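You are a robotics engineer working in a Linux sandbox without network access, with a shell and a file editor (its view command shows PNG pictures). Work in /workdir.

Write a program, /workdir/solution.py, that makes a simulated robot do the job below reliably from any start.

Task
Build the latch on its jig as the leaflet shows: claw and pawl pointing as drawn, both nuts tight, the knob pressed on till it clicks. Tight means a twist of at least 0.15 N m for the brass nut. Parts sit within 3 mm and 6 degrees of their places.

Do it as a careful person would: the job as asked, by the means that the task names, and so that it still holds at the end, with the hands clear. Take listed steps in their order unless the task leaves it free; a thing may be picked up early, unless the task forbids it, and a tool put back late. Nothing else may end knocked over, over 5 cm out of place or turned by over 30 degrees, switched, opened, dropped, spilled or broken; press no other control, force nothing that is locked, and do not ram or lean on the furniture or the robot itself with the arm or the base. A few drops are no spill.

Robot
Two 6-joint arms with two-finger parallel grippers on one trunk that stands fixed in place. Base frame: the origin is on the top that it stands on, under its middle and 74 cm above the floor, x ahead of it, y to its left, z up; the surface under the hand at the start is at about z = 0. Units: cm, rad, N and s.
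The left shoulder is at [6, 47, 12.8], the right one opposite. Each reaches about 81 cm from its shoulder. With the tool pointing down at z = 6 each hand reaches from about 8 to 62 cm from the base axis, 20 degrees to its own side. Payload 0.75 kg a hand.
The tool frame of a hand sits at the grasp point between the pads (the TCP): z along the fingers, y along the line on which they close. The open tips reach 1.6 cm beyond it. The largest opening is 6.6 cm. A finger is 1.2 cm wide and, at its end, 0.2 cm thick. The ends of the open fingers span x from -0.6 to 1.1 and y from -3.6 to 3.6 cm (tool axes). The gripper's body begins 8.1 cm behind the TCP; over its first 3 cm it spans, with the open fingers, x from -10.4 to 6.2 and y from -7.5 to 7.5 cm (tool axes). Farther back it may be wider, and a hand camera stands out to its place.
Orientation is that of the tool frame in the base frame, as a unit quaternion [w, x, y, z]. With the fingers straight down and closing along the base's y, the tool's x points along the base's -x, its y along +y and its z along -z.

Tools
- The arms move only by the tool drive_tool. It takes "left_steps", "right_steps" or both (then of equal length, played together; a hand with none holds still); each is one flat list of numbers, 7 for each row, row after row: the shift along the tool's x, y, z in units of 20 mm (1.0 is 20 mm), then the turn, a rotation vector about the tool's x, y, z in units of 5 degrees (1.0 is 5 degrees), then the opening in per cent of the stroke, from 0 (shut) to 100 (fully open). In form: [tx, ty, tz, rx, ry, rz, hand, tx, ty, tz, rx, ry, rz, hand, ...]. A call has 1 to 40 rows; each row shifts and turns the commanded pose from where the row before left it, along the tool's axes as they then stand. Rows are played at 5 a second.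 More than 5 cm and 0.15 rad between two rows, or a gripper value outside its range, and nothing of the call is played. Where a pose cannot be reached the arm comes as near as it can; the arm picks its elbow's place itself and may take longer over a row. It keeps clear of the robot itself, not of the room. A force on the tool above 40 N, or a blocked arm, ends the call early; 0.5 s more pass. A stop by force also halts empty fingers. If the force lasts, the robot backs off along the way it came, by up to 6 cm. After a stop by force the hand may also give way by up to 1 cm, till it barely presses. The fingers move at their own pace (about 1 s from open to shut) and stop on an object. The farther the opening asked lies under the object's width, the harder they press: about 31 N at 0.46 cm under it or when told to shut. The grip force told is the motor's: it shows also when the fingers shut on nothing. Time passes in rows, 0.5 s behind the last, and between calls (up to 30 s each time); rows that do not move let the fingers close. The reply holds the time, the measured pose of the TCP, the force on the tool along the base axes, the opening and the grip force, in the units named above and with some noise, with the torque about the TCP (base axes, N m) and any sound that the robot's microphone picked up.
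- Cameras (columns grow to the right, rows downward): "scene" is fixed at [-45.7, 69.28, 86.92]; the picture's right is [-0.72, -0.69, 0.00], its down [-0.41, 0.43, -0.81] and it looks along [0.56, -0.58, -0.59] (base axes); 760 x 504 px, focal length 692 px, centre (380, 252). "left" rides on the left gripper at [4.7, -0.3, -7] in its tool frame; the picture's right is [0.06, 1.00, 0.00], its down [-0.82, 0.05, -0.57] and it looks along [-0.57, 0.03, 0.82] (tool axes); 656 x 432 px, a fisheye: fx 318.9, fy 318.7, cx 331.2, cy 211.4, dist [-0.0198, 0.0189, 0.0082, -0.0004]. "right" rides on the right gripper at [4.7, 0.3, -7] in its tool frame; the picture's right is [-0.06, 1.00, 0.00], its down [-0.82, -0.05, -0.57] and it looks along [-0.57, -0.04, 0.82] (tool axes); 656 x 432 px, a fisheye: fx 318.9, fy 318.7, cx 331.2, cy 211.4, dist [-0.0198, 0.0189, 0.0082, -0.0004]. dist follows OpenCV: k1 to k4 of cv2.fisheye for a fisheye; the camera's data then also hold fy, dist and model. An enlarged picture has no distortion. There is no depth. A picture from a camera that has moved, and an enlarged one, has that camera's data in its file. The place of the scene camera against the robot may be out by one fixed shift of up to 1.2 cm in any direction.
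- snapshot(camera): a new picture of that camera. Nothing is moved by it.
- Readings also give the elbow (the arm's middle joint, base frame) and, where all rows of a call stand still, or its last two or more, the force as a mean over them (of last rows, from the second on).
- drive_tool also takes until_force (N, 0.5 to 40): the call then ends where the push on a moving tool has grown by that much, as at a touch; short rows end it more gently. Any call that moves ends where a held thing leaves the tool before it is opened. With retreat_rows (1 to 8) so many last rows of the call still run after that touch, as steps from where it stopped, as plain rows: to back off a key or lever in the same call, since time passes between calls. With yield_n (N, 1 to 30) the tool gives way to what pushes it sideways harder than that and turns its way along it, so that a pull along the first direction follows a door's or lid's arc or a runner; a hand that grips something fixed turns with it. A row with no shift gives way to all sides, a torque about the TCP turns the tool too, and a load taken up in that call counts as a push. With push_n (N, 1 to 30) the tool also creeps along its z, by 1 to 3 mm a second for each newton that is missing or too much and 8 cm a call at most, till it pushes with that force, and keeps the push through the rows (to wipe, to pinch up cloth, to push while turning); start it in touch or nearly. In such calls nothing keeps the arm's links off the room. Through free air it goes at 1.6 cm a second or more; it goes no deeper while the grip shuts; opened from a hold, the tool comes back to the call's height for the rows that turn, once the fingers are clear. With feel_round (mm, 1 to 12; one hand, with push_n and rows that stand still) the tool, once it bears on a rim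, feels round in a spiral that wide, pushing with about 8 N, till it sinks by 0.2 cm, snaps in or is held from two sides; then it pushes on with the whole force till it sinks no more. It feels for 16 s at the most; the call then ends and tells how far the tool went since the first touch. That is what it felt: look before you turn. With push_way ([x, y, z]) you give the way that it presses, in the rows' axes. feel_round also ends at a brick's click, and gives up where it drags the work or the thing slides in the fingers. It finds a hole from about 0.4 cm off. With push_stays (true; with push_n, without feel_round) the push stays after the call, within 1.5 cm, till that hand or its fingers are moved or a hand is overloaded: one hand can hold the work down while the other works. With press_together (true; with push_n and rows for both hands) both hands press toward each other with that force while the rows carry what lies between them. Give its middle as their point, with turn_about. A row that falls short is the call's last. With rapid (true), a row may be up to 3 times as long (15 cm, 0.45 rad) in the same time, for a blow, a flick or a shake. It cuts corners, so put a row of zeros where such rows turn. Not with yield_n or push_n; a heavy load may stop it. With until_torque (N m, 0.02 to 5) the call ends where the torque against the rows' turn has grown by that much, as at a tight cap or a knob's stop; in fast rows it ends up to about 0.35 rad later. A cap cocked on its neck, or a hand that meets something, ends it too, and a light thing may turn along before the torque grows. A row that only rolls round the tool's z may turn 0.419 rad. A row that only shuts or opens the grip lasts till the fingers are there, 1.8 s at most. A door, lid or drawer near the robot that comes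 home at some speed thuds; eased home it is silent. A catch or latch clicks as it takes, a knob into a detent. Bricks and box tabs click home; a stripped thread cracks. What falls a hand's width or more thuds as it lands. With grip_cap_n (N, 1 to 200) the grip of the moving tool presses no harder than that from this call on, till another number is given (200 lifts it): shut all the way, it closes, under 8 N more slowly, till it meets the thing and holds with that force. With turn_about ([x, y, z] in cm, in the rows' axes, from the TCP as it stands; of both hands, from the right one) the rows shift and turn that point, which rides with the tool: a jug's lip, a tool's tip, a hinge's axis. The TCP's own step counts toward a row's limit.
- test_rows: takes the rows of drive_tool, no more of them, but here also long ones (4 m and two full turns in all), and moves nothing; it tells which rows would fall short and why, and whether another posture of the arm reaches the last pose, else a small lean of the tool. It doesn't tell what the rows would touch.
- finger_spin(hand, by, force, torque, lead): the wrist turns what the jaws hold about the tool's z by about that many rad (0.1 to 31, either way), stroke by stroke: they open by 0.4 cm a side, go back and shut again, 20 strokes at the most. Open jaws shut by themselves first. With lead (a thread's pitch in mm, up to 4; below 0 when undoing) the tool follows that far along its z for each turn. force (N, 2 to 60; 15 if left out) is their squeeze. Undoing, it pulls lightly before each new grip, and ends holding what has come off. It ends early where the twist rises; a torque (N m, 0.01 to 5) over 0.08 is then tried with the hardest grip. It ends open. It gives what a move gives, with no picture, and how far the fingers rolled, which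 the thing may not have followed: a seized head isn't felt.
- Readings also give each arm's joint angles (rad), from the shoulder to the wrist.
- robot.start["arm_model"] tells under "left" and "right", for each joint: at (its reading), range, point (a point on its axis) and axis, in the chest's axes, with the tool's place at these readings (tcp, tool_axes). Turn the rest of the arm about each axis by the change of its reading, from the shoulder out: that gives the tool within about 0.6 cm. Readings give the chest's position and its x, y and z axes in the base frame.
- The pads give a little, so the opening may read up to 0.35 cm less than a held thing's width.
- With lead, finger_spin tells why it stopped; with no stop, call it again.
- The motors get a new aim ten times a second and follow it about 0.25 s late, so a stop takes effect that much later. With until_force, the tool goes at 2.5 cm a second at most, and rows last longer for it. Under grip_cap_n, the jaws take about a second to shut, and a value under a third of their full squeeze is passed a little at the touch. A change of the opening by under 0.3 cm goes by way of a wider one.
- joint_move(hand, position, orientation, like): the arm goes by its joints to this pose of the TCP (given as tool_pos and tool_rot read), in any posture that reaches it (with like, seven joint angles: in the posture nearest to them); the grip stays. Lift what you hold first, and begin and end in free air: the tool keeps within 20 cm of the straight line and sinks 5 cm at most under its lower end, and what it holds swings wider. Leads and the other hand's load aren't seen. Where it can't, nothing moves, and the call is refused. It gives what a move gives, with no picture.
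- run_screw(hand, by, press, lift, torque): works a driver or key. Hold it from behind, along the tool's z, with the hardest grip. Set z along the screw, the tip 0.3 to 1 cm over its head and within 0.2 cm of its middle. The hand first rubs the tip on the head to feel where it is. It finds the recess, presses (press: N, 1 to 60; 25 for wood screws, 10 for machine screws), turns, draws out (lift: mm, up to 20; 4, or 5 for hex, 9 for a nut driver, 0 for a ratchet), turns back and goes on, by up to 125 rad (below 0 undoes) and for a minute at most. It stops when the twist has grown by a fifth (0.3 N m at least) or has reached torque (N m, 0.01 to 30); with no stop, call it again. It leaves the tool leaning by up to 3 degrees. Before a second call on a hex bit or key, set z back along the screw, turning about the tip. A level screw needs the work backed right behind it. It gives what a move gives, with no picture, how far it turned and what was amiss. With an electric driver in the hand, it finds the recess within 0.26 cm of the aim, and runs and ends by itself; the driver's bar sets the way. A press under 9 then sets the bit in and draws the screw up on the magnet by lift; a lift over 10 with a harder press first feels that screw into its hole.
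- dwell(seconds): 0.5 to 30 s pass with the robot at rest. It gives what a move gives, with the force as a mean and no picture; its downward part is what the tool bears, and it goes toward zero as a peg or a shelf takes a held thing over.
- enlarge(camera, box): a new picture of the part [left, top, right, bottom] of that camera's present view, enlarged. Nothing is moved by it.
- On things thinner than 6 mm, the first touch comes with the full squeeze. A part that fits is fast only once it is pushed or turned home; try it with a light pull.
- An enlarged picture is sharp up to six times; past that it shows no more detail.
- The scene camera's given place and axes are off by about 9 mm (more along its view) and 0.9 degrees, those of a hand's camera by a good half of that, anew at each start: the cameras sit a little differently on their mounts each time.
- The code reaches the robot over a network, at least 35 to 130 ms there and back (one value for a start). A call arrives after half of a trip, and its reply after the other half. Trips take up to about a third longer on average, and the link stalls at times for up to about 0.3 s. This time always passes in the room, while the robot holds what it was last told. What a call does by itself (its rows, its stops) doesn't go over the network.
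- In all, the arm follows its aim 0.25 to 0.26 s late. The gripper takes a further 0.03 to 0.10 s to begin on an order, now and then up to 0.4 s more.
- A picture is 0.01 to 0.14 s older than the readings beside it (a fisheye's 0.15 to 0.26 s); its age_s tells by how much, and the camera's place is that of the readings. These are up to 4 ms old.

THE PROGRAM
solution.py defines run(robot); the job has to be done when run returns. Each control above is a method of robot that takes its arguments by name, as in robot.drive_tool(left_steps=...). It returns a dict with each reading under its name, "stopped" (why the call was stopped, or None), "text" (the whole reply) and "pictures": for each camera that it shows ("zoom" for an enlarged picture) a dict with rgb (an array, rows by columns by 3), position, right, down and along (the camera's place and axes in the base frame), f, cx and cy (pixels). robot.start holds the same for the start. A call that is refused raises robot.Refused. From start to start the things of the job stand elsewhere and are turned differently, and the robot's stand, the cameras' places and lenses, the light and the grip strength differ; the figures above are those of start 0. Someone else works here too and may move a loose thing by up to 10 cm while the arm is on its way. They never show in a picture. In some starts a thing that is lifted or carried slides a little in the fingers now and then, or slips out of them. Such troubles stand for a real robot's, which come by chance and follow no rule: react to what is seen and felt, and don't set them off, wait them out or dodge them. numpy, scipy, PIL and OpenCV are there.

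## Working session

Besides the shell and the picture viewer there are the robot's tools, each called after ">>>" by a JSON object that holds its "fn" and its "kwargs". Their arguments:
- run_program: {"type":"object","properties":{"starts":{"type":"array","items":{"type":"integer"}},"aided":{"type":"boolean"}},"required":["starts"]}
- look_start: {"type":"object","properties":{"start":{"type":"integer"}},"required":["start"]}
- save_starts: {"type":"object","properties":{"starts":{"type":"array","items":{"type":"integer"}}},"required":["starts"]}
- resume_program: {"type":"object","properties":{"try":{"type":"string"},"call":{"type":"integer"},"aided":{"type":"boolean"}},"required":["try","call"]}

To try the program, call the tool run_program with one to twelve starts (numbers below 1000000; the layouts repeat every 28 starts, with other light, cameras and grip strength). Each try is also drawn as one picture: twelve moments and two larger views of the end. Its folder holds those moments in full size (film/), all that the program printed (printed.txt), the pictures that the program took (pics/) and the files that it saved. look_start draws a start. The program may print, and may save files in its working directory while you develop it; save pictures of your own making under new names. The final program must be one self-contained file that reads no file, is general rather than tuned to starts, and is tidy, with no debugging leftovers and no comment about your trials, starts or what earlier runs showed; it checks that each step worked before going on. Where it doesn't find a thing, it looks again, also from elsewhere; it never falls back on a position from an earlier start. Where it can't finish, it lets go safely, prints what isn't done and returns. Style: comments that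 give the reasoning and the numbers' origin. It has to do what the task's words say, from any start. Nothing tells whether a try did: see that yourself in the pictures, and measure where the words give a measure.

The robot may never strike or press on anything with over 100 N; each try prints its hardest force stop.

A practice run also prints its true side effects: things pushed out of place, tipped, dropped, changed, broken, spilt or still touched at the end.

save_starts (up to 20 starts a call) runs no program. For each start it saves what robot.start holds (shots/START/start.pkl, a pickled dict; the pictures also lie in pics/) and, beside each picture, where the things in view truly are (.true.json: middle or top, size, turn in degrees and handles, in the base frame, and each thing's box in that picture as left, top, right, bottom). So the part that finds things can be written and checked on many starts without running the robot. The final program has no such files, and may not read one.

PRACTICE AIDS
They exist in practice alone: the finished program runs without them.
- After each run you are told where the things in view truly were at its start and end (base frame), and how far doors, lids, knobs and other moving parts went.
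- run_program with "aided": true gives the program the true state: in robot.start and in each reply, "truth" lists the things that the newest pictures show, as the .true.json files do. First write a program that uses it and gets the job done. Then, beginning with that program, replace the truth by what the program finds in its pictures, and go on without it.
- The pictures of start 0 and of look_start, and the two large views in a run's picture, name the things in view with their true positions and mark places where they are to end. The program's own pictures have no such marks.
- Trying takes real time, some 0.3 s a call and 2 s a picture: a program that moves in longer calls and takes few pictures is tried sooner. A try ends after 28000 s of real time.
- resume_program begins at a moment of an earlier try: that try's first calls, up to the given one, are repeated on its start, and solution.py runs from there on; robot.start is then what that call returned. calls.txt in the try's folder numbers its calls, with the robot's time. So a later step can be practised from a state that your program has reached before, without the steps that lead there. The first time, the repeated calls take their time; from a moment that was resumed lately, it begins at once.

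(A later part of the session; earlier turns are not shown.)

```bash
cd /workdir; cat src/j_job.py
```

```text
# ----------------------------------------------------------------------------------------------
# The latch, in the leaflet's order.
# ----------------------------------------------------------------------------------------------
BOLT_TIPS = POCKET_FLOOR + BOLT_LENGTH
LEVER_LEVEL = JIG_TOP + SHEET
NUT_LEVEL = LEVER_LEVEL + LEVER + STRAP
THREAD = 7.6  # a nut slips over the bolt's end down to this height over its seat; six turns do the rest
TIGHT = 0.15  # N m


class Step(NamedTuple):
    name: str
    kind: str
    seat: np.ndarray  # the part's place on the jig
    entry: float      # how far over its place it meets the pocket or the pins
    pins: tuple = ()  # the steps that put in what it goes over
    drop: float = 0.0  # it is let go this far over its place


def seat(x, y, z, degrees=0.0):
    return shift(x, y, z) @ turn('z', degrees)


STEPS = [
    Step('left bolt', 'bolt', seat(*PIVOTS[0], POCKET_FLOOR), JIG_TOP - POCKET_FLOOR),
    Step('right bolt', 'bolt', seat(*PIVOTS[1], POCKET_FLOOR), JIG_TOP - POCKET_FLOOR),
    Step('bracket', 'bracket', seat(0, 0, JIG_TOP), BOLT_TIPS - JIG_TOP, ('left bolt', 'right bolt')),
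    Step('pawl', 'pawl', seat(*PIVOTS[0], LEVER_LEVEL, -0.8), BOLT_TIPS - LEVER_LEVEL, ('left bolt',)),
    Step('claw', 'claw', seat(*PIVOTS[1], LEVER_LEVEL), BOLT_TIPS - LEVER_LEVEL, ('right bolt',)),
    Step('strap', 'strap', seat(0, 0, LEVER_LEVEL + LEVER, 5.87), BOLT_TIPS - LEVER_LEVEL - LEVER,
         ('left bolt', 'right bolt'), drop=3.0),
    Step('left nut', 'nut', seat(*PIVOTS[0], NUT_LEVEL), BOLT_TIPS - NUT_LEVEL, ('left bolt',), drop=THREAD),
    Step('right nut', 'nut', seat(*PIVOTS[1], NUT_LEVEL), BOLT_TIPS - NUT_LEVEL, ('right bolt',), drop=THREAD),
    Step('knob', 'knob', seat(*PIVOTS[0] + PIN, LEVER_LEVEL + LEVER), PIN_TOP - LEVER, ('pawl',)),
]
# The middles of each part's holes (of a bolt's head), and how far off they may be as they go down.
HOLES = {kind: [(0, 0, 0)] for kind in GRIPS} | {
    'bracket': np.insert(PIVOTS, 2, 0, axis=1), 'strap': [(-34.2, 0, 0), (34.2, 0, 0)]}
CATCH = {'bolt': 0.5, 'bracket': 1.4, 'pawl': 1.3, 'claw': 1.3, 'strap': 1.0, 'nut': 1.0, 'knob': 0.6}
GRIPS_IN_PLACE = FITTING_GRIPS | {  # clear of the parts that have gone on since
    'nut': coaxial(8, 20.5), 'pawl': pinches(shift(-16, 25, 0), 1.2, 19.0, (-54, 126))}
LEVER_UNDER = {'left nut': STEPS[3], 'right nut': STEPS[4]}


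class Builder(Hands):
    def __init__(self, robot):
        super().__init__(robot)
        self.fitted, self.last_seen = {}, np.array([300.0, 0, 0])

    def place_of(self, step):
        """The part's place on the jig, going by where the tips of its pins are seen to be."""
        pins = [self.fitted.get(name) for name in step.pins]
        if not pins or None in pins:
            return step.seat
        tips = np.array([apply(pin.local, (*PIN, PIN_TOP) if pin.kind == 'pawl' else (0, 0, BOLT_LENGTH))
                         for pin in pins])
        degrees = yaw_of(step.seat)
        if len(pins) == 2:
            degrees += math.degrees(math.atan2(*(tips[1] - tips[0])[1::-1]) - math.atan2(*PIVOTS[1][::-1]))
        return seat(*tips.mean(0)[:2], step.seat[2, 3], degrees)

    def goals(self, step):
        """The poses in which the part may be let go, with their costs."""
        place = self.jig.T @ raised(self.place_of(step), step.drop)
        goals = [(0.0, place @ turn('z', angle)) for angle in twins(step.kind)]
        if step.kind == 'bracket':
            # Its flange leans the hand towards the leaflet; tipping it forwards gives the hand room.
            goals += [(degrees / 6, raised(place, 6) @ turn('x', degrees)) for degrees in (6, 12)]
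        return goals

    def loose(self, kind):
        return [thing for thing in self.known(kind) if thing not in self.fitted.values()]

    def relay(self, thing, step):
        """Move a part to a free place on the table, from where it can be fitted."""
        plan = self.plan_righting(thing) if thing.toppled() else self.plan_relay(thing, self.goals(step))
        if not plan:  # a closer look and a smaller margin may yet show one
            self.clearance = max(self.clearance - 0.6, -1.2)
            self.filter.loosen(thing, *lying_doubt(thing, 2, 3))
            if not self.look_again(thing, lying_doubt(thing, 6, 8)):
                raise Missing(thing)
            raise Trouble(f'no grip is free for the {step.kind}')
        note('RELAY', step.name, plan.arm.side, plan.cost, plan.grip.cost, plan.goal[:3, 3], tilt_of(thing.T), tilt_of(plan.goal))
        self.pick(thing, plan.arm, plan.grip)
        self.set_down(plan.arm, plan.goal)

    def fetch(self, step):
        """Take up a part for this step, by way of a free place on the table if no one grip will do."""
        for _ in range(4):
            things = self.loose(step.kind)
            if not things:
                raise Trouble(f'the {step.name} is not to be found')
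            # One that lies on the jig is in the way, so it comes first.
            things = [thing for thing in things if np.linalg.norm(thing.middle() - self.jig.middle()) < 70] or things
            plans = [(self.plan(thing, thing.T, self.goals(step), FITTING_GRIPS[step.kind]), thing) for thing in things]
            direct = [pair for pair in plans if pair[0]]
            if direct:
                plan, thing = min(direct, key=lambda pair: pair[0].cost)
                note('PLAN', step.name, plan.arm.side, plan.cost, plan.grip.cost, tilt_of(plan.goal))
                self.last_seen = thing.middle()
                self.pick(thing, plan.arm, plan.grip)
                return plan
            self.relay(things[0], step)
        raise Trouble(f'no grip suits the {step.kind}')

    def heights(self, thing, step):
        """How far each of the part's holes is over its place."""
        return apply(inv(self.jig.T) @ thing.T, HOLES[step.kind])[:, 2] - step.seat[2, 3]

    @staticmethod
    def lower(arm, tool, heights, entry):
        """Go down to the tool's pose by way of these heights; stop and ease off if the part is held back."""
        for height in heights:
            arm.follow(arm.line(raised(tool, height), 2), rest=1)
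            behind = apart(arm.T, raised(tool, height), FINGERTIPS)[:, 2].mean()
            note('down', height, apart(arm.T, raised(tool, height), FINGERTIPS).mean(0), arm.force)
            if behind > 3:
                return arm.follow(arm.line(raised(tool, height + behind), 4), rest=1)
            if height < entry - 4:
                arm.learn_lag(0.3)

    def insert(self, step, plan):
        """Put the held part into its pocket or over its pins.

        The joints stick and slip by about as much as the fit allows, so this is tried till it goes in.
        The part is lifted for each new try: dragged over the rim, it would swing in the fingers.
        """
        arm, thing = plan.arm, plan.arm.load
        variant = inv(self.jig.T @ self.place_of(step)) @ plan.goal
        entry = step.entry - variant[2, 3]
        inside = 4.5 if step.kind == 'knob' else step.entry - 3.5  # the rest drop home, but the knob is pressed
        around = [self.jig] + [self.fitted[name] for name in step.pins]

        def tool(height=0.0):
            return raised(self.jig.T @ self.place_of(step) @ variant, height) @ inv(thing.local)

        def lined_up(catch):
            for mm in (5, 3.5, 2.5, 1.5):
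                if not self.creep(arm, tool(entry), [mm]):
                    return False
                miss = apart(arm.T @ thing.local, tool() @ thing.local, HOLES[step.kind])[:, :2]
                note('miss', np.linalg.norm(miss, axis=1))
                if mm < 3 and np.linalg.norm(miss, axis=1).max() < catch:
                    return True
            return False

        def goes_in():
            # Short steps lead past the entry. A part that has missed it swings up in the fingers with
            # hardly any force, so on a long way down there is a look in between.
            first = [height for height in entry - np.array([0, 2, 4.5, 7.5]) if height > 1]
            then = list(np.linspace(first[-1], 0, math.ceil(first[-1] / 6) + 1)[1:])
            for heights in [first, then] if first[-1] > 8 else [first + then]:
                self.lower(arm, tool(), heights, entry)
                self.check_load(arm, [self.jig], touched=True)
                note('heights', self.heights(thing, step))
                if self.heights(thing, step).max() > inside:
                    return False
            return True

        self.travel(arm, arm.joints_for(tool(entry + 14), slack=0.09))
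        self.check_load(arm, around)
        for attempt in range(12):
            self.creep(arm, tool(entry), (9.5, 7))
            self.check_load(arm, around)
            if lined_up(CATCH[step.kind] + 0.15 * attempt) and goes_in():
                return
            arm.follow(arm.line(tool(entry + 12), 5))
        raise Trouble(f'the {step.name} does not go in')

    def settle(self, step, thing):
        """From now on expect the part on the jig, in its place."""
        angle = min(twins(step.kind), key=lambda a: abs(wrap(yaw_of(thing.local) - yaw_of(step.seat) - a)))
        self.filter.put(thing, self.jig, self.place_of(step) @ turn('z', angle), (1, 1, 1.5), (2, 2, 3))

    def sits_right(self, step, thing):
        aside = apart(thing.local, step.seat, np.mean(HOLES[step.kind], axis=0))[:2]
        note('INSPECT', step.name, aside, self.heights(thing, step), tilt_of(thing.local), wrap(yaw_of(thing.local) - yaw_of(step.seat), KINDS[step.kind].period or 1e-9))
        return np.abs(self.heights(thing, step)).max() < 2.5 and np.linalg.norm(aside) < 4 and tilt_of(thing.local) < 5

    # --- The nuts

    def over_nut(self, step, arm):
        """The tool on the bolt's axis, turned as it is. Its tips are 7.5 mm over the strap, clear of the hook."""
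        axis = self.jig.T @ self.place_of(step) @ shift(0, 0, 7.5 + TIP)
        return axis @ turn('z', yaw_of(inv(axis) @ arm.pose_at(arm.wanted) @ DOWN)) @ DOWN

    def free_roll(self, step, arm):
        """Leave the held nut to its bolt; returns from which angle to which the last joint can turn clockwise."""
        nut, arm.load = arm.load, None
        self.filter.hand_over(nut, self.jig)
        self.filter.loosen(nut, (0.3, 0.3, THREAD / 2), 0.5)
        obstacles, ends = self.obstacles(arm, ignore=[nut, self.fitted['strap']] + self.known('bolt')), []
        *posture, spin = arm.line(self.over_nut(step, arm), 50)[-1]
        for limit in arm.sign[5] * np.array([-2.75, 2.55]):  # short of its range, to leave room for tightening
            angles = np.linspace(spin, limit, 20)
            free = [self.gap(arm, np.r_[posture, angle], obstacles, 19, 29) > 0 for angle in angles[1:]]
            ends.append(angles[(free + [False]).index(False)])
        note('ROLL', *ends, arm.wanted[5])
        if abs(ends[1] - ends[0]) < 1:
            raise Trouble(f'the hand has no room to turn the {step.name}')
        return ends

    def grip_anew(self, step, arm, angle, aside):
        """Let go of the nut, turn the wrist back to that angle and take the nut again, so far along the pads."""
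        arm.set_opening(30)
        for _ in range(3):
            arm.follow(arm.line(raised(self.over_nut(step, arm) @ shift(-aside, 0, 0), 11), 6))
            arm.roll(angle)
            tool = self.over_nut(step, arm) @ shift(-aside, 0, 0)
            self.creep(arm, tool, (6, 2.5, 0))
            if np.abs(apart(arm.T, tool, FINGERTIPS)).max() < 2.7:
                break
        arm.set_opening(0)
        if not 16 < arm.opening < 23:
            arm.set_opening(30)
            raise Trouble(f'the fingers did not close well on the {step.name}')

    @staticmethod
    def tighten(arm):
        """Turn on in small steps till it is ample or the pads slip; returns the most twist (N m) that the nut bore.

        How much the pads can twist rises and falls as the knurl passes under them, once in 45 degrees.
        """
        most = 0.0
        with contextlib.suppress(Trouble):  # the pads may roll off the nut, or the wrist give up
            for _ in range(18):
                arm.roll(arm.wanted[5] + 0.05 * arm.sign[5], step=0.026, rest=2)
                twisting = -arm.torque @ arm.T[:3, 2] - 0.08  # the wrist's own friction is in the reading
                most = max(most, twisting)
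                note('tighten', arm.torque, arm.force, arm.q[5], arm.opening)
                if most > 2 * TIGHT or (most > 1.3 * TIGHT and twisting < most):
                    break
        return most

    def screw_on(self, step, arm):
        """Run the nut down stroke by stroke. The wrist alone turns, so the hand stays over the bolt."""
        back, ahead = self.free_roll(step, arm)
        for _ in range(math.ceil(55 / abs(ahead - back)) + 2):  # 55 rad are half as much again as the thread has
            self.grip_anew(step, arm, back, 1)
            try:
                arm.roll(ahead, until_torque=TIGHT)
                note('stroke', arm.torque, arm.force, arm.opening)
            except Stopped:
                # For the hard turn the nut has to sit in the middle of the pads, not at the tool's axis.
                self.grip_anew(step, arm, np.clip(arm.q[5], *sorted((back, ahead - 0.6 * arm.sign[5]))), 3)
                if self.tighten(arm) > 1.3 * TIGHT:
                    return arm.set_opening(30)
        raise Trouble(f'the {step.name} does not get tight')

    def slacken(self, step):
        """Undo a nut by a third of a turn, which frees the lever under it."""
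        arm = self.hold_in_place(self.fitted[step.name])
        back, ahead = self.free_roll(step, arm)
        self.grip_anew(step, arm, ahead, 3)
        with contextlib.suppress(Trouble):  # as in tightening
            arm.roll(np.clip(ahead - 2.1 * arm.sign[5], *sorted((back, ahead))), step=0.05)
        note('slackened', arm.torque, arm.force, arm.opening)
        arm.set_opening(30)
        self.back_out(arm, RISE['nut'])
        del self.fitted[step.name]

    def fasten(self, step):
        """Fit a nut. The lever under it may be dragged round as it runs down, and is clamped once it is tight."""
        lever = LEVER_UNDER[step.name]
        for limit in (3, 4, 5, 5):  # degrees; at 5 the knob is 3 mm from its place
            if step.name in self.fitted:
                self.persist(self.slacken, step)
                self.persist(self.straighten, lever)
            self.persist(self.fit, step)
            self.persist(self.look_at_lever, lever)
            note('LEVER', lever.name, self.swing(lever))
            if abs(self.swing(lever)) < limit:
                return
        raise Trouble(f'the {lever.name} does not stay as drawn')

    # --- The levers

    def swing(self, step):
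        """How far (degrees) a lever is turned from how it is drawn."""
        return yaw_of(inv(self.jig.T @ step.seat) @ self.fitted[step.name].T)

    def look_at_lever(self, step):
        self.filter.loosen(self.fitted[step.name], 0.3, (0.3, 0.3, 3), about=(0, 0, 0))
        if not self.look_again(self.fitted[step.name], SWUNG):
            raise Trouble(f'the {step.name} cannot be made out')

    def straighten(self, step):
        """Turn a lever about its bolt till it points as drawn, well within the 6 degrees allowed."""
        lever = self.fitted[step.name]
        for _ in range(3):
            if abs(self.swing(step)) < 2.5:
                return
            note('STRAIGHTEN', step.name, self.swing(step))
            arm = self.hold_in_place(lever)
            self.creep(arm, lever.T @ turn('z', -self.swing(step)) @ inv(lever.local), (0, 0))
            self.let_go(arm, self.jig)
            self.back_out(arm, RISE[step.kind])
            self.settle(step, lever)
            self.look_at_lever(step)

    # --- The knob

    def press_on(self, arm):
        """Press harder by stages till the knob has clicked, which takes some 10 N. At 30 N the pads would slip.

        The microphone can miss a click, so a knob that bears twice that force counts as on, too.
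        """
        for push in range(2, 30, 2):
            arm.follow([arm.wanted], push=push, rest=2)
            note('push', push, arm.force, arm.clicked)
            home = arm.force[2] > (12 if any(each.clicked for each in self.arms) else 21)
            if home or np.linalg.norm(arm.force) > 30:
                break
        arm.follow([arm.wanted], rest=1)
        if not home:
            raise Trouble('the knob does not click')

    # --- Step by step

    def on_its_pin(self, step):
        """The loose part, if any, that is already on the way down to this step's place."""
        for thing in self.loose(step.kind):
            aside = apart(inv(self.jig.T) @ thing.T, step.seat, np.mean(HOLES[step.kind], axis=0))
            if np.linalg.norm(aside[:2]) < 4 and aside[2] < step.entry - 2:
                return thing
        return None

    def hold_in_place(self, thing):
        """Take hold of a part on the jig without lifting it; returns the arm that does."""
        plan = self.plan(thing, thing.T, [(0.0, thing.T)], GRIPS_IN_PLACE[thing.kind])
        if not plan:
            raise Trouble(f'no grip is free for the {thing.kind} on the jig')
        self.take_hold(thing, plan.arm, plan.grip)
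        return plan.arm

    def inspect(self, step, thing, arm):
        """See that a part has gone home. One picture tells little of its height, so a doubt gets a second one."""
        if self.look(arm, thing, [self.jig], ASKEW) and self.sits_right(step, thing):
            return
        self.filter.loosen(thing, 2, 3)
        if not self.look_again(thing, ASKEW):
            raise Missing(thing)
        if not self.sits_right(step, thing):
            raise Trouble(f'the {step.name} does not sit right')

    def fit(self, step):
        started = step.kind in ('nut', 'knob') and self.on_its_pin(step)
        if started:  # it may be fast already, and lifting it would lift the latch: go on from where it is
            arm = self.hold_in_place(started)
        else:
            plan = self.fetch(step)
            for each in self.arms:
                each.clicked = False
            self.insert(step, plan)
            arm = plan.arm
        thing = arm.load
        note('before release', twist(inv(self.jig.T @ step.seat) @ thing.T) * [1, 1, 1, 57.3, 57.3, 57.3])
        if step.kind == 'knob':
            self.press_on(arm)
        if step.kind == 'nut':
            self.screw_on(step, arm)
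        else:
            self.let_go(arm, self.jig)
        self.settle(step, thing)
        self.back_out(arm, RISE[step.kind])
        self.inspect(step, thing, arm)
        self.fitted[step.name], self.clearance = thing, 0.0

    def look_in_place(self, lost):
        """A part that was lost over its place may have dropped into it."""
        step = next((step for step in STEPS if step.kind == lost.kind and step.name not in self.fitted), None)
        self.filter.hand_over(lost, self.jig)
        if step and np.linalg.norm(apart(lost.local, step.seat, np.mean(HOLES[step.kind], axis=0))[:2]) < 15:
            self.settle(step, lost)
            self.filter.loosen(lost, (0, 0, step.entry / 3), 0)
            if self.look_again(lost, ASKEW):
                self.things.append(lost)

    def clear_the_way(self):
        """Move the parts that the bracket's flange would put out of reach, while it is not on yet."""
        for step in STEPS[3:]:
            for thing in self.loose(step.kind):
                if np.linalg.norm(thing.middle() - self.jig.middle()) > 200:
                    continue
                (bracket,) = self.known('bracket')
                lying, bracket.local = bracket.local, self.jig.T @ STEPS[2].seat
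                free = self.plan(thing, thing.T, [(0.0, thing.T)], GRIPS[step.kind])
                bracket.local = lying
                if not free:
                    self.relay(thing, step)

    @staticmethod
    def back_off(arm):
        """Go up from the work; an arm at full stretch has to draw in for that."""
        inwards = unit((arm.shoulder - arm.T[:3, 3]) * (1, 1, 0))
        for way in (40 * UP, 15 * UP, 25 * UP + 15 * inwards):
            if arm.T[2, 3] < 100:
                with contextlib.suppress(Trouble):
                    arm.forget_aim()
                    return arm.follow(arm.line(shift(*way) @ arm.T, 5), rest=2)

    def free_hands(self):
        """Get the hands empty and clear of the work."""
        for arm in self.arms:
            if arm.load and arm.load in self.fastened():
                self.let_go(arm, self.jig)
            elif not arm.load and arm.grip == 0:
                arm.set_opening(arm.opening + SPARE)
            self.back_off(arm)
            if arm.load:
                self.put_away(arm)

    def fastened(self):
        """The parts that must not be lifted."""
        return [*self.fitted.values()] + [self.on_its_pin(step) for step in STEPS if step.kind in ('nut', 'knob')]

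    def recover(self, trouble):
        """Free the hands and find all parts again, so that a step can begin anew."""
        note('RECOVER', trouble)
        lost = trouble.thing if isinstance(trouble, Missing) else None
        for arm in self.arms:
            if not lost:
                arm.setbacks.append(arm.q)
            elif arm.load is lost:
                arm.load = None
                self.filter.hand_over(lost, None)
        if lost in self.things and lost not in self.fitted.values():
            self.last_seen = lost.middle()
            self.upset.add(lost.kind)
            self.free_hands()
            self.things.remove(lost)
            self.look_in_place(lost)
        self.free_hands()
        if self.jig:
            self.find_parts(self.last_seen)

    def persist(self, action, *arguments):
        trouble = None
        for _ in range(10):
            try:
                if trouble:
                    self.recover(trouble)
                return action(*arguments)
            except (Trouble, ValueError) as new:  # the latter is what a fit raises that breaks down
                trouble = new
        raise trouble

    def build(self):
        self.persist(self.get_bearings)
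        checkpoint(self, 'bearings')
        with contextlib.suppress(Trouble):  # what cannot be moved now may yet be reached later
            self.persist(self.clear_the_way)
        for step in STEPS:
            if step.kind == 'nut':
                self.fasten(step)
            else:
                self.persist(self.fit, step)
            if step.kind == 'bracket':  # if it lay on its rest, that shows only now
                self.persist(self.survey, ['bracket rest'], self.last_seen)
            if step.kind in ('pawl', 'claw'):
                self.persist(self.straighten, step)
            checkpoint(self, step.name)

    def withdraw(self):
        for arm in self.arms:
            with contextlib.suppress(Trouble):
                arm.load = None
                arm.set_opening(max(arm.opening + SPARE * (arm.grip == 0), 20))
                self.park(arm)


def run(robot):
    builder = Builder(robot)
    try:
        builder.build()
    except Exception as trouble:  # whatever it was, the hands must end up empty and clear
        note('FAILED', trouble)
        left = [step.name for step in STEPS if step.name not in builder.fitted]
        print(f'Not done: {trouble}. Not fitted: {", ".join(left) or "nothing"}.')
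        with contextlib.suppress(Trouble):
            builder.free_hands()
    builder.withdraw()
```

```bash
cd /workdir; cat src/f_room.py src/g_find.py
```

```text
# ----------------------------------------------------------------------------------------------
# Moving and looking about without touching anything.
# ----------------------------------------------------------------------------------------------
MAST = np.array([(0, 0, 35, 62)] + [(0, 0, z, 42) for z in range(90, 700, 40)], float)  # balls


def finger_gap(points, inner, outer):
    """The least distance of balls (in the tool's frame) from fingers that sweep between two openings."""
    x, y, z, radius = points.T
    back = TIP - z  # the wedges thicken and widen by these slopes towards the palm
    planes = [z - TIP - 0.8, -60 - z, 0.94 * (-1.2 - 0.36 * back - x), 0.97 * (x - 8.8 - 0.3 * back),
              inner / 2 - np.abs(y), 0.92 * (np.abs(y) - outer / 2 - 1.6 - 0.43 * back)]
    return (np.max(planes, axis=0) - radius).min()


class Room:
    """The arms and all things found so far."""

    def __init__(self, robot):
        self.robot = robot
        self.arms = [Arm(robot, 'left'), Arm(robot, 'right')]
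        self.filter = Filter(self.arms)
        self.things = []
        self.clearance = 0.0  # added to the margins of a plan; below 0 where a part lies in a tight spot
        self.wall = 590.0  # the arms stay in front of this x, till the leaflet shows where the wall is

    def other(self, arm):
        return self.arms[arm is self.arms[0]]

    def nearest(self, point):
        """Both arms, the one on that point's side first."""
        return self.arms if point[1] > -20 else self.arms[::-1]

    def obstacles(self, arm, ignore=(), parked=False):
        """All that this arm must not touch, as balls; the other arm is taken as it stands, or as parked."""
        other = self.other(arm)
        own = np.vstack([other.foot(), other.balls(other.tucked(0) if parked else other.q, STROKE)[0]])
        things = [apply(thing.T, thing.dots) for thing in self.things if thing not in ignore and thing is not arm.load]
        return np.vstack([MAST, own + [0, 0, 0, 10]] + [np.insert(dots, 3, 0, axis=1) for dots in things])

    def gap(self, arm, q, obstacles, inner, outer):
        """How far the arm stays from everything. The fingers may pass closer than the rest of it."""
        balls, T = arm.balls(q, outer)
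        hand, foot = balls[8:], arm.foot()
        body = min((cdist(balls[:, :3], obstacles[:, :3]) - balls[:, 3:] - obstacles[:, 3]).min(),
                   (cdist(hand[:, :3], foot[:, :3]) - hand[:, 3:] - foot[:, 3]).min(),
                   (balls[:, 2] - balls[:, 3]).min(), self.wall - (balls[:, 0] + balls[:, 3]).max())
        folded = cdist(hand[5:8, :3], balls[5:7, :3]).min() - 60  # the cameras against the forearm
        fingers = finger_gap(np.c_[apply(inv(T), obstacles[:, :3]), obstacles[:, 3]], inner, outer)
        return min(body - 3, 3 * folded, fingers)

    def gap_under_way(self, arm, q, obstacles, opening=0.0):
        T = arm.pose_at(q)
        gap = min(self.gap(arm, q, obstacles, 0, max(arm.opening, opening)), apply(T, (0, 0, TIP))[2] - 20)
        if arm.load:
            dots = apply(T @ arm.load.local, arm.load.dots)
            gap = min(gap, dots[:, 2].min(), (cdist(dots, obstacles[:, :3]) - obstacles[:, 3]).min())
        return gap

    def route(self, arm, goal):
        """The most direct way to a posture that keeps 2 cm clear, or as clear as its ends are."""
        obstacles, start = self.obstacles(arm), arm.wanted
        wanted = min([20.0] + [self.gap_under_way(arm, q, obstacles) - 1.5 for q in (start, goal)])

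        def detours(q):
            lifted = [arm.joints_for(raised(arm.pose_at(q), mm), slack=0.05) for mm in (30, 70, 130)]
            return [[]] + [[up] for up in lifted if up is not None] + [
                [up for up in lifted[:1] if up is not None] + [arm.tucked(q[0], q[5])]]

        paths = []
        for out, back in itertools.product(detours(start), detours(goal)):
            stops = [start] + out + back[::-1] + [goal]
            paths.append([q for pair in itertools.pairwise(stops) for q in arm.between(*pair)])
        best_gap, best = 0.0, None
        for path in sorted(paths, key=len):
            gap = math.inf
            for a, b in itertools.pairwise([start] + path):
                gap = min(gap, *(self.gap_under_way(arm, q, obstacles) for q in ((a + b) / 2, b)))
                if gap <= min(best_gap, wanted):
                    break
            if gap > wanted:
                return path
            if gap > best_gap:
                best_gap, best = gap, path
        if best is None:
            raise Trouble(f'the {arm.side} hand has no free way')
        return best

    def travel(self, arm, goal, opening=None):
        """Go to a posture through free air, with the other arm out of the way.

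        Empty fingers take the given opening: a narrower one before they set out, a wider one once they are there.
        """
        if goal is None:
            raise Trouble(f'the {arm.side} hand cannot reach that far')
        if np.abs(goal - arm.tucked(0)).max() > 0.1:
            self.park(self.other(arm))
        change = 0.0 if opening is None or arm.load else opening - arm.opening
        if change < -1:
            arm.set_opening(opening)
        for attempts_left in (2, 1, 0):
            try:
                arm.follow(self.route(arm, goal), rest=2)
                break
            except Stopped:
                # The joints' friction alone can read as a force, so the move gets another go.
                if not attempts_left:
                    raise
        arm.learn_lag(0.4)
        if change > 1:
            arm.set_opening(opening)

    def park(self, arm):
        arm.unbend()
        if np.abs(arm.wanted - arm.tucked(0)).max() > 0.1:
            self.travel(arm, arm.tucked(0))

    def permitted(self, arm, T):
        """Near its foot and the mast, ask the robot whether the tool may go to T, with 8 mm to spare."""
        for centre, radius in ((arm.shoulder, 280), (np.zeros(3), 200)):
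            towards = (centre - T[:3, 3]) * (1, 1, 0)
            if np.linalg.norm(towards) < radius:
                self.park(self.other(arm))  # or else the robot would count that in
                q = arm.joints_for(shift(*(8 + 5 * self.clearance) * unit(towards)) @ T, slack=0.09)
                return q is not None and arm.allowed(q)
        return True

    # --- Looking

    def face(self, arm, point, distance, slants, bearings=range(0, 360, 20)):
        """Go to the nearest free posture whose camera looks at the point, slanting from the vertical by so much.

        The fingers open wide, or they would hide the middle of the picture. Says whether there is such a posture.
        """
        obstacles = self.obstacles(arm, parked=True)
        for slant in slants:
            postures = []
            for bearing in bearings:
                camera = shift(*point) @ turn('z', bearing - 90) @ turn('x', 180 + slant) @ shift(0, 0, -distance)
                postures.append(arm.joints_for(camera @ turn('z', 180) @ inv(arm.camera_mount)))
            for q in sorted((q for q in postures if q is not None), key=lambda q: np.linalg.norm(q - arm.wanted)):
                if self.gap_under_way(arm, q, obstacles, STROKE) > 25:
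                    self.travel(arm, q, STROKE)
                    return True
        return False

    def picture(self, arm, point, radius):
        """An enlarged picture of what lies within that radius of the point."""
        lens, size = arm.lens, np.array(arm.lens['rgb'].shape[1::-1])
        x, y, z = apply(inv(arm.T @ arm.camera_mount @ untwist(arm.errors[12:])), point)
        # In a fisheye the distance from the centre is the focal length times the angle.
        centre = (lens['cx'], lens['cy']) + lens['f'] * math.atan2(math.hypot(x, y), z) * unit(np.array([x, y]))
        half = int(np.clip(lens['f'] * math.atan2(radius, math.hypot(x, y, z)), 55, 190))
        centre = np.clip(centre, half + 1, size - half - 1).astype(int)
        reply = self.robot.enlarge(camera=arm.side, box=np.r_[centre - half, centre + half].tolist())
        return self.filter.begin_view(arm, reply['pictures']['zoom'])

    def in_front(self, arm):
        """All that may hide something in this arm's pictures."""
        return self.things + [Body(fingers_shape(arm.opening, slack=0.7), arm.T)]

    def see(self, arm, view, thing, least=0.55, stray=None):
        return self.filter.observe(arm, view, thing, self.in_front(arm), least, stray)

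    def see_fingers(self, arm):
        """The open fingers show how the camera sits on its mount."""
        fingers = Thing('fingers', fingers_shape(arm.opening))
        self.filter.put(fingers, arm, np.eye(4), 0.2, 0.2)
        return self.filter.observe(arm, self.picture(arm, apply(arm.T, (4, 0, 0)), 50), fingers, least=0.75)


# ----------------------------------------------------------------------------------------------
# Finding the things: patches of the right colour say where to try a shape, its edges say whether it is there.
# ----------------------------------------------------------------------------------------------
class Kind(NamedTuple):
    colour: str
    count: int
    period: float = 360.0  # the turn after which it looks the same; 0 if it is round
    topples: tuple = ()    # a fall may leave it turned over by these angles
    propped: bool = False  # it may lie on its rest from the start, or lean on it


KINDS = {  # each before those that it may lie on
    'jig': Kind('grey', 1), 'bracket': Kind('grey', 1, propped=True), 'strap': Kind('blue', 1, 180, propped=True),
    'bracket rest': Kind('grey', 1, 180), 'pawl': Kind('grey', 1, 360, (180,)), 'claw': Kind('brass', 1, 360, (180,)),
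    'bolt': Kind('grey', 2, 60, (90,)), 'nut': Kind('brass', 2, 0, (90,)), 'knob': Kind('red', 1, 0, (90, 180)),
}
TABLE = (20, 640, -620, 520)  # x from, to, y from, to: all of it that the arms can reach
BEHIND_LEAFLET = 200.0  # the leaflet's stand takes up this much of the table, from its foot to the wall


def lying_doubt(thing, mm, degrees):
    """How well a loose thing is known: its place and turn by so much, its height and lean by how it lies."""
    height, lean = (5.0, 6.0) if thing.propped else (0.4, 1.5) if thing.toppled() else (0.1, 0.15)
    return (mm, mm, height), (lean, lean, degrees if KINDS[thing.kind].period or thing.toppled() else 0.1)


def stands_out(kind, thing):
    """Whether a part of this kind would show as a patch of its own if it lay on the thing."""
    if 'rest' in thing.kind:
        return kind == 'bracket' or KINDS[kind].colour != 'grey'
    return thing.kind in KINDS and KINDS[thing.kind].colour != KINDS[kind].colour


def patches(mask):
    """The pixels of each patch in a mask that is more than a speck."""
    _, labels, stats, _ = cv2.connectedComponentsWithStats(cv2.morphologyEx(mask.astype(np.uint8), cv2.MORPH_OPEN, None))
    return [np.argwhere(labels == label)[:, ::-1] for label in np.flatnonzero(stats[1:, cv2.CC_STAT_AREA] > 80) + 1]


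def fills(view, body, colour, blind):
    """Whether the body's visible outline holds its colour, with little more of that round it."""
    scale = view.scale(apply(body.T, body.shape.middle()))
    outline, mask = view.silhouette(body), view.colours()[colour][~blind]
    inside, round_it = outline[~blind], (grown(outline, 4 * scale) & ~grown(outline, 1.5 * scale))[~blind]
    return (inside.sum() > 0.3 * outline.sum() and mask[inside].mean() > 0.5
            and mask[round_it].sum() < 0.3 * round_it.sum())


class Finder(Room):
    def __init__(self, robot):
        super().__init__(robot)
        self.jig = None
        self.upset = set()  # the kinds of which a part has gone astray, and so may lie anyhow

    def known(self, kind):
        return [thing for thing in self.things if thing.kind == kind]

    def missing(self, kinds):
        return [kind for kind in kinds if len(self.known(kind)) < KINDS[kind].count]

    def add(self, kind, T, mm, degrees):
        thing = Thing(kind)
        self.filter.put(thing, None, T, mm, degrees)
        self.things.append(thing)
        return thing

    def blind(self, arm, view, bodies):
        """The pixels that show these bodies, the robot, or nothing of the table."""
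        mask = np.zeros(view.size[::-1], np.uint8)
        other = self.other(arm)
        for ball in np.vstack([MAST, arm.foot(), other.foot(), other.balls(other.q, STROKE)[0]]):
            point = apply(inv(view.T), ball[:3])
            if point[2] > 1.5 * ball[3] and view.inside(view.pixels(point), -600):
                cv2.circle(mask, view.pixels(point).astype(int).tolist(), int(view.f * ball[3] / point[2]), 1, -1)
        x, y, _ = view.on_level(np.indices(view.size).T).transpose(2, 0, 1)
        mask = (mask > 0) | (x < TABLE[0] - 40) | (x > TABLE[1] + 40) | (y < TABLE[2] - 40) | (y > TABLE[3] + 40)
        for foot in self.arms:
            mask |= np.hypot(x - foot.shoulder[0], y - foot.shoulder[1]) < 115
        for body in bodies:
            mask |= grown(view.silhouette(body), 20 if body.shape is SHAPES['leaflet'] else 5)
        return mask

    def try_patch(self, arm, view, thing, pixels, blind):
        """Fit the thing, at its height and as it leans, to a patch; returns its trace if that is convincing."""
        shape, others, middle = thing.shape, self.in_front(arm), thing.middle()
        centre = view.on_level(pixels.mean(0), middle[2])
        period = 360 if thing.toppled() else KINDS[thing.kind].period
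        guesses = [shift(*centre) @ turn('z', angle) @ shift(*-middle) @ thing.T
                   for angle in np.arange(0, period or 1, np.clip(400 / shape.radius(), 5, 15))]
        if not 0.3 < len(pixels) / max(view.silhouette(Body(shape, guesses[0])).sum(), 1) < 3.5:
            return None
        doubt = spread(guesses[0], shape.middle(), (10, 10, 0.01), 1)
        traces = []
        for _, T in likeliest(view, shape, guesses, doubt, 0.7 * shape.radius() * view.scale(centre), others)[:4]:
            # The camera's own place may be out, so even what lies flat gets some freedom.
            mm, degrees = np.hypot(lying_doubt(thing, 3, 4), [[self.unsure(arm)], [self.unsure(arm) / 5]])
            traces.append(fit(view, Body(shape, T), T, spread(T, shape.middle(), mm, degrees), others, 9))
        best = max(traces, key=Trace.support)
        # The less of it there is to see, the better that has to fit.
        convincing = best.shown > 0.45 and best.support() > 0.55 + 0.45 * (1 - best.shown)
        return best if convincing and fills(view, best.body, KINDS[thing.kind].colour, blind) else None

    def identify(self, arm, view, kind, pixels, blind, under):
        """Try a patch for each way that a thing of this kind may lie, on the table or on what is under it."""
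        thing, fits = Thing(kind), []
        thing.propped = KINDS[kind].propped or bool(under)
        lies = [np.eye(4)]
        if kind in self.upset:
            lies += [thing.shape.resting(turn('x', angle)) for angle in KINDS[kind].topples]
        top = max((apply(other.T, other.dots)[:, 2].max() for other in under), default=0)
        for lie, level in itertools.product(lies, np.arange(REST_HEIGHT / 2 * KINDS[kind].propped, top + 7, 12)):
            thing.local = raised(lie, level)
            trace = self.try_patch(arm, view, thing, pixels, blind)
            if trace:
                note('patch', kind, tilt_of(lie), level, trace.support(), trace.shown)
                fits.append((trace.support(), trace.body.T))
        if not fits:
            return None
        thing.local = max(fits, key=lambda pair: pair[0])[1]
        if not thing.propped:  # lay it flat, and move it along the camera's ray to the table
            pixel = view.project(thing.middle())
            thing.local = thing.shape.resting(thing.local)
            thing.local = shift(*view.on_level(pixel, thing.middle()[2]) - thing.middle()) @ thing.local
        self.filter.put(thing, None, thing.local, *lying_doubt(thing, 3 + 2 * self.unsure(arm), 3 + self.unsure(arm) / 4))
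        if under:
            self.filter.loosen(thing, top / 4, 0)
        return thing if self.see(arm, view, thing) else None

    def unsure(self, arm):
        """How far (mm) this arm's picture of the table may be out."""
        J = (adjoint(inv(pose(arm.T[:3, 3] * (1, 1, 0)))) @ self.filter.slopes(arm))[:3]
        return math.sqrt(np.trace(J @ self.filter.P @ J.T) / 3)

    def recognise(self, arm, view, kinds):
        """Add the things of these kinds that the picture shows and that are not known yet; returns them."""
        found = []
        for kind in self.missing(kinds):
            bearers = {thing: grown(view.silhouette(thing), 8) for thing in self.things
                       if kind in self.upset and stands_out(kind, thing)}
            blind = self.blind(arm, view, [body for body in self.in_front(arm) if body not in bearers])
            for pixels in patches(view.colours()[KINDS[kind].colour] & ~blind):
                under = [thing for thing, mask in bearers.items() if mask[pixels[:, 1], pixels[:, 0]].any()]
                thing = self.missing([kind]) and self.identify(arm, view, kind, pixels, blind, under)
                if thing:
                    found.append(thing)
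                    self.things.append(thing)
                    if kind == 'strap' and not self.known('strap rest'):  # all but hidden under it
                        self.add('strap rest', shift(*thing.T[:2, 3], 0) @ turn('z', yaw_of(thing.T)), 1, 1)
        return found

    def survey(self, kinds, near, afresh=False):
        """Look over the table, outwards from that point, till these kinds are all there."""
        x0, x1, y0, y1 = TABLE
        cells = np.insert(np.mgrid[x0 + 30:x1 - 50:40, y0 + 50:y1 - 100:40].reshape(2, -1).T, 2, 0.0, axis=1)
        for x, y, radius in [(0, 0, 70)] + [(*arm.shoulder[:2], 120) for arm in self.arms]:
            cells = cells[np.hypot(cells[:, 0] - x, cells[:, 1] - y) > radius]
        for leaflet in self.known('leaflet'):
            x, y, _ = apply(inv(leaflet.T), cells).T
            cells = cells[(np.abs(x) > 220) | (y < -15)]
        while len(cells) and self.missing(kinds):
            distances = cdist(cells, cells)
            best = ((distances < 150).sum(1) - np.linalg.norm(cells - near, axis=1) / 15).argmax()
            unseen = distances[best] > 70
            for arm in self.nearest(cells[best]):
                if self.face(arm, cells[best], *((330, (35, 25, 45)) if afresh else (400, (10, 20, 30)))):
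                    view = self.picture(arm, cells[best], 200)
                    for jig in self.known('jig'):
                        self.see(arm, view, jig)
                    found = self.recognise(arm, view, KINDS if self.known('leaflet') else kinds)
                    # A place counts as seen if a part there would not be cut by the fingers or the picture's rim.
                    margin = 35 * view.scale(cells[best])
                    covered = grown(view.silhouette(Body(fingers_shape(arm.opening), arm.T)), margin)
                    pixels = view.project(cells)
                    x, y = np.clip(pixels, 0, view.size - 1).astype(int).T
                    unseen &= ~view.inside(pixels, margin) | covered[y, x]
                    for thing in found:  # with so many ways to lie, a second and closer look has to agree
                        if thing.kind in self.upset and not self.look_again(thing, lying_doubt(thing, 4, 8)):
                            self.things.remove(thing)
                    break
            cells = cells[unseen]

    def learn_arm(self, arm, jig):
        """Pictures of the jig from three sides tell this arm's errors apart."""
        x, y, _ = jig.middle() - arm.shoulder
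        facing, seen = math.degrees(math.atan2(y, x)), 0
        for distance, side in ((320, 0), (230, -45), (230, 45), (260, 0), (260, -25), (260, 25)):
            if self.face(arm, jig.middle(), distance, (30, 40, 20), facing + side + np.array([-15, 0, 15])):
                seen += self.see(arm, self.picture(arm, jig.middle(), 100), jig, least=0.65)
            if seen == 3:
                return
        if seen < 2:
            raise Trouble(f'the {arm.side} hand cannot make out the jig')

    def find_leaflet(self, leaflet):
        """The leaflet is fitted on its own, as it is only an obstacle. Its columns look alike, hence the guesses."""
        guesses = [leaflet.T @ shift(x, 0, 0) for x in range(-120, 121, 60)]
        doubt = spread(leaflet.T, (0, 0, 0), (20, 25, 2), (0.7, 0.7, 3))
        for (distance, least), arm in itertools.product(((400, 0.86), (450, 0.75)), self.nearest(leaflet.middle())):
            if self.face(arm, leaflet.middle(), distance, (55, 45, 65), range(-50, 51, 10)):
                view, fingers = self.picture(arm, leaflet.middle(), 300), self.in_front(arm)[-1:]
                best = max((locate(view, leaflet.shape, T, doubt, fingers) for T in guesses), key=Trace.support)
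                note('LEAFLET', best.support(), best.shown, (inv(self.jig.T) @ best.body.T)[:3, 3])
                if best.support() > least:
                    leaflet.local = best.body.T
                    return
        raise Trouble('the leaflet is not to be found')

    def get_bearings(self):
        for arm in self.arms[::-1]:
            self.park(arm)
            if not self.see_fingers(arm):
                self.travel(arm, arm.tucked(0.4))
                self.see_fingers(arm)
        for afresh in (False, True):
            self.survey(['jig'], near=(330, 0, 0), afresh=afresh)
        if not self.known('jig'):
            raise Trouble('the jig is not to be found')
        self.jig = self.known('jig')[0]
        if not self.known('leaflet'):
            # Till the leaflet has been seen, the hands keep out of the room behind the jig.
            self.add('leaflet', self.jig.T @ shift(0, 125, 0), 1, 1)
        (leaflet,) = self.known('leaflet')
        self.wall = leaflet.T[0, 3] + BEHIND_LEAFLET
        for arm in self.arms:
            self.learn_arm(arm, self.jig)
        self.find_leaflet(leaflet)
        self.wall = leaflet.T[0, 3] + BEHIND_LEAFLET
        self.find_parts(self.jig.middle())

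    def find_parts(self, near):
        for afresh in (False, True):
            self.survey([kind for kind in KINDS if kind != 'bracket rest'], near, afresh)

    def look_again(self, thing, stray):
        """Look for a thing near its place from other sides; says whether it is there."""
        middle = thing.middle()
        for arm, slants in itertools.product(self.nearest(middle), ((10, 20), (35, 45, 25))):
            if self.face(arm, middle, 200, slants):
                view = self.picture(arm, middle, 90)
                self.see(arm, view, self.jig)
                if self.see(arm, view, thing, least=0.65, stray=stray):
                    self.lay_flat(thing)
                    return True
        return False

    def lay_flat(self, thing):
        """A part that is seen within 3.5 mm of flat on the table lies so: nothing that could prop it is that thin."""
        flat = thing.shape.resting(thing.T)
        if thing.propped and not thing.holder and np.abs(apart(thing.T, flat, thing.dots)[:, 2]).max() < 3.5:
            thing.propped = False
            self.filter.put(thing, None, flat, *lying_doubt(thing, 2, 2))
```

```bash
cd /workdir; cat dev/log.py dev/full.py dev/r3.py; grep -n "out of reach" runs/037_start235/log.txt | head; ls runs/037_start235 | head -30
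```

```text
# ---- dev tail
import pickle, time, os
np.set_printoptions(precision=2, suppress=True, linewidth=170)
T0 = time.time()
DEV = dict(n=0, last=None, robot=None, clock=0, truth=None)
def say(*a):
    with open('log.txt', 'a') as f: print('%5.0f' % DEV['clock'], *a, file=f)
def overlay(view, name):
    im = view.rgb.copy()
    for at, good in view.marks:
        for p, g in zip(at, good): cv2.circle(im, (int(p[0]*16), int(p[1]*16)), 10, (0,255,0) if g else (255,0,255), -1, cv2.LINE_AA, 4)
    cv2.imwrite(name, im[..., ::-1], [cv2.IMWRITE_JPEG_QUALITY, 85])
def marks(t):
    at, _ = t.place()
    return at, (np.clip(2.5*t.strength,0,1)*(np.abs(t.misses()) < max(1.1, 0.3*t.scale)) > .5) if hasattr(t,'strength') else np.zeros(len(at),bool)
_locate = locate
def locate(view, shape, expected, cov, others=()):
    t = _locate(view, shape, expected, cov, others)
    DEV.setdefault('all', []).append((t, t.support(), surprise(expected, t.body.T, cov), apply(t.body.T, shape.middle()) - apply(expected, shape.middle()), np.degrees(twist(t.body.T @ inv(expected))[3:]), inv(view.T) @ t.body.T))
    return t
_observe = Filter.observe
def observe(self, arm, view, thing, others=(), least=0.55, stray=None):
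    DEV['all'] = []
    ok = _observe(self, arm, view, thing, others, least, stray)
    t, sup, sur, d, r, DEV['frozen'] = DEV['all'][-1 if DEV.pop('strayed', 0) or not ok else 0]; DEV['all'] = []
    if t.shown < .05: return ok
    if ok:
        t = Trace(view, Body(thing.shape, thing.T), [o for o in others if o is not thing])
        if len(t.points): t.search(2.5)
    else: t.body.T = view.T @ DEV['frozen']
    if not hasattr(view, 'no'): DEV['n'] += 1; view.no = DEV['n']; view.marks = []
    if len(t.points): view.marks.append(marks(t))
    if DEV.get('save', True): overlay(view, 'v%03d.jpg' % view.no)
    say('  v%d %s %s %s sup %.2f shown %.2f sur %.0f' % (view.no, arm.side[0], thing.kind, 'ok' if ok else 'NO', sup, t.shown, sur), d, r, 'post %.2f' % t.support() if ok else '', true_of(thing))
    return ok
Filter.observe = observe
def dump(room, name):
    pickle.dump(dict(things=[(t.kind, t.T) for t in room.things], errors={a.side: a.errors for a in room.arms}, q={a.side: a.q for a in room.arms}), open(name, 'wb'))

def note(*a):
    if a[0] == 'STRAYED': DEV['strayed'] = 1
    if a[0] == 'FAILED' or (a[0] == 'RECOVER' and isinstance(a[1], ValueError)): say(''.join(__import__('traceback').format_exception(a[1])))
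    if a[0] == 'RECOVER': a = (a[0], repr(a[1]))
    say(*[('%.2f' % x if isinstance(x, float) else x) for x in a])
class Counting:
    def __init__(self, robot): self._r = robot; self.start = robot.start; self.n = 0
    def __getattr__(self, name):
        if name == 'Refused': return self._r.Refused
        f = getattr(self._r, name)
        def g(**kw):
            self.n += 1
            if DEV['clock'] > DEV.get('limit', 2600): raise RuntimeError('dev time limit')
            try: r = f(**kw)
            except Exception as e: say('  ! REFUSED', name, e); raise
            if 'clock' in r: DEV['clock'] = r['clock']
            if 'truth' in r: DEV['truth'] = r['truth']
            if name != 'test_rows' and (r['stopped'] or any(w in r['text'] for w in ('click', 'thud', 'sound', 'short', 'crack', 'heard'))): say('  ! call', self.n, name, r['stopped'], '|', ' / '.join(l for l in r['text'].split('\n') if not l.startswith(('left_', 'right_', 'chest', 'clock')))[:300])
            return r
        return g
class _P(pickle.Pickler):
    def persistent_id(self, o):
        if isinstance(o, Counting): return 'robot'
        if isinstance(o, type) and globals().get(o.__name__) is o and o.__module__ == Thing.__module__: return 'class ' + o.__name__
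        for k, v in SHAPES.items():
            if o is v: return 'shape ' + k
def checkpoint(room, name):
    import resource
    say('CHECKPOINT', name, 'call', room.robot.n, 'wall %.0f cpu %.0f rss %d MB' % (time.time() - T0, time.process_time(), resource.getrusage(0).ru_maxrss / 1024))
    with open('cp_%s.pkl' % name.replace(' ', '_'), 'wb') as f: _P(f).dump((room, room.robot.n))
def restore(path, robot):
    class U(pickle.Unpickler):
        def persistent_load(self, pid):
            return robot if pid == 'robot' else globals()[pid[6:]] if pid.startswith('class') else SHAPES[pid[6:]]
    room, n = U(open(path, 'rb')).load(); robot.n = n
    return room
NAMES = {'latch bracket': 'bracket', 'pivot bolt': 'bolt', 'forked claw': 'claw', 'latch pawl': 'pawl', 'cover strap': 'strap', 'brass nut': 'nut', 'release knob': 'knob'}
def true_of(thing):
    c = [(np.array(t['centre']) * 10 - thing.middle(), t) for t in DEV['truth'] or [] if NAMES.get(t['name']) == thing.kind]
    if not c: return ''
    d, t = min(c, key=lambda p: np.linalg.norm(p[0]))
    return '| true %s yaw %.0f tilt %.0f' % (np.round(d, 1), wrap(t['yaw'] - yaw_of(thing.T), KINDS[thing.kind].period or 1e-9), t['tilt'])

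MOVES = []
_play = Arm.play
def play(self, rows, rest, **stops):
    try: _play(self, rows, rest, **stops)
    finally: MOVES.append((self.side, DEV['clock'], len(rows), rest, self.aim.copy(), self.wanted.copy(), self.q.copy(), self.heading.copy(), self.lag.copy(), self.weight_torques(self.q), self.force.copy(), self.opening, self.load and self.load.kind, self.aim_known, __import__('sys')._getframe(2).f_code.co_name, self.screws(self.q), self.T[:3, 3]))
Arm.play = play

_observe2 = Filter.observe
def observe(self, arm, view, thing, others=(), least=0.55, stray=None):
    keep = stray is not None and thing.holder is arm and DEV.get('cases', True)
    if keep:
        case = dict(kind=thing.kind, rgb=cv2.imencode('.jpg', view.rgb, [cv2.IMWRITE_JPEG_QUALITY, 97])[1], f=view.f, centre=view.centre, viewT=view.T, T=thing.T, local=thing.local, S=self.expect(arm, view, thing)[1], stray=stray,
                    others=[(getattr(o, 'kind', None), o.T) for o in others if o is not thing], opening=arm.opening)
    ok = _observe2(self, arm, view, thing, others, least, stray)
    if keep:
        case.update(ok=ok, after=case['viewT'] @ inv(view.T) @ thing.T, truth=true_of(thing), no=DEV['n'])
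        with open('cases.pkl', 'ab') as f: pickle.dump(case, f)
    return ok
Filter.observe = observe
_run = run
def run(robot):
    import traceback
    try: _run(Counting(robot))
    except Exception as e:
        say(traceback.format_exc()); print(repr(e))
    say('END wall %.0f cpu %.0f' % (time.time() - T0, time.process_time()))
    pickle.dump(MOVES, open('moves.pkl', 'wb'))

def run(robot):
    import traceback, re
    r = Counting(robot)
    n = re.findall(r'start(\d+)', os.getcwd())[-1]
    b = restore('/workdir/runs/035_start%s/cp_right_nut.pkl' % n, r)
    try:
        step = STEPS[8]
        plan = b.fetch(step); arm = plan.arm
        b.insert(step, plan)
        for a in b.arms: a.clicked = False
        _read = Arm.read
        def read(self, reply): _read(self, reply); self.clicked = False
        Arm.read = read
        b.press_on(arm)
        home = arm.T
        for mm in range(2, 26, 2):
            arm.follow(arm.line(raised(home, mm), 2), rest=2)
            say('PULL', mm, apart(arm.T, home, FINGERTIPS).mean(0), arm.force, arm.opening)
        say('loose now')
        arm.follow(arm.line(raised(home, 5), 2), rest=2)
        home = arm.T
        arm.follow(arm.line(raised(home, 6), 2), rest=2)
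        say('FREE', apart(arm.T, home, FINGERTIPS).mean(0), arm.force)
    except Exception as e:
        say(traceback.format_exc()); print(repr(e))
236:  484   ! call 304 drive_tool None | right hand out of reach, approached as far as the arm can: row 2 (row 2: the arm would meet the robot's body; short by 0.3 cm and 0.0 rad) / right joints allow a turn about the tool's z of: [1.92, -1.745]
calls.txt
cases.pkl
cp_bearings.pkl
cp_bracket.pkl
cp_left_bolt.pkl
cp_right_bolt.pkl
film
film.png
log.txt
moves.pkl
pics
printed.txt
solution.py
v001.jpg
v002.jpg
v003.jpg
v004.jpg
v005.jpg
v006.jpg
v007.jpg
v008.jpg
v009.jpg
v010.jpg
v011.jpg
v012.jpg
v013.jpg
v014.jpg
v015.jpg
v016.jpg
v017.jpg
```

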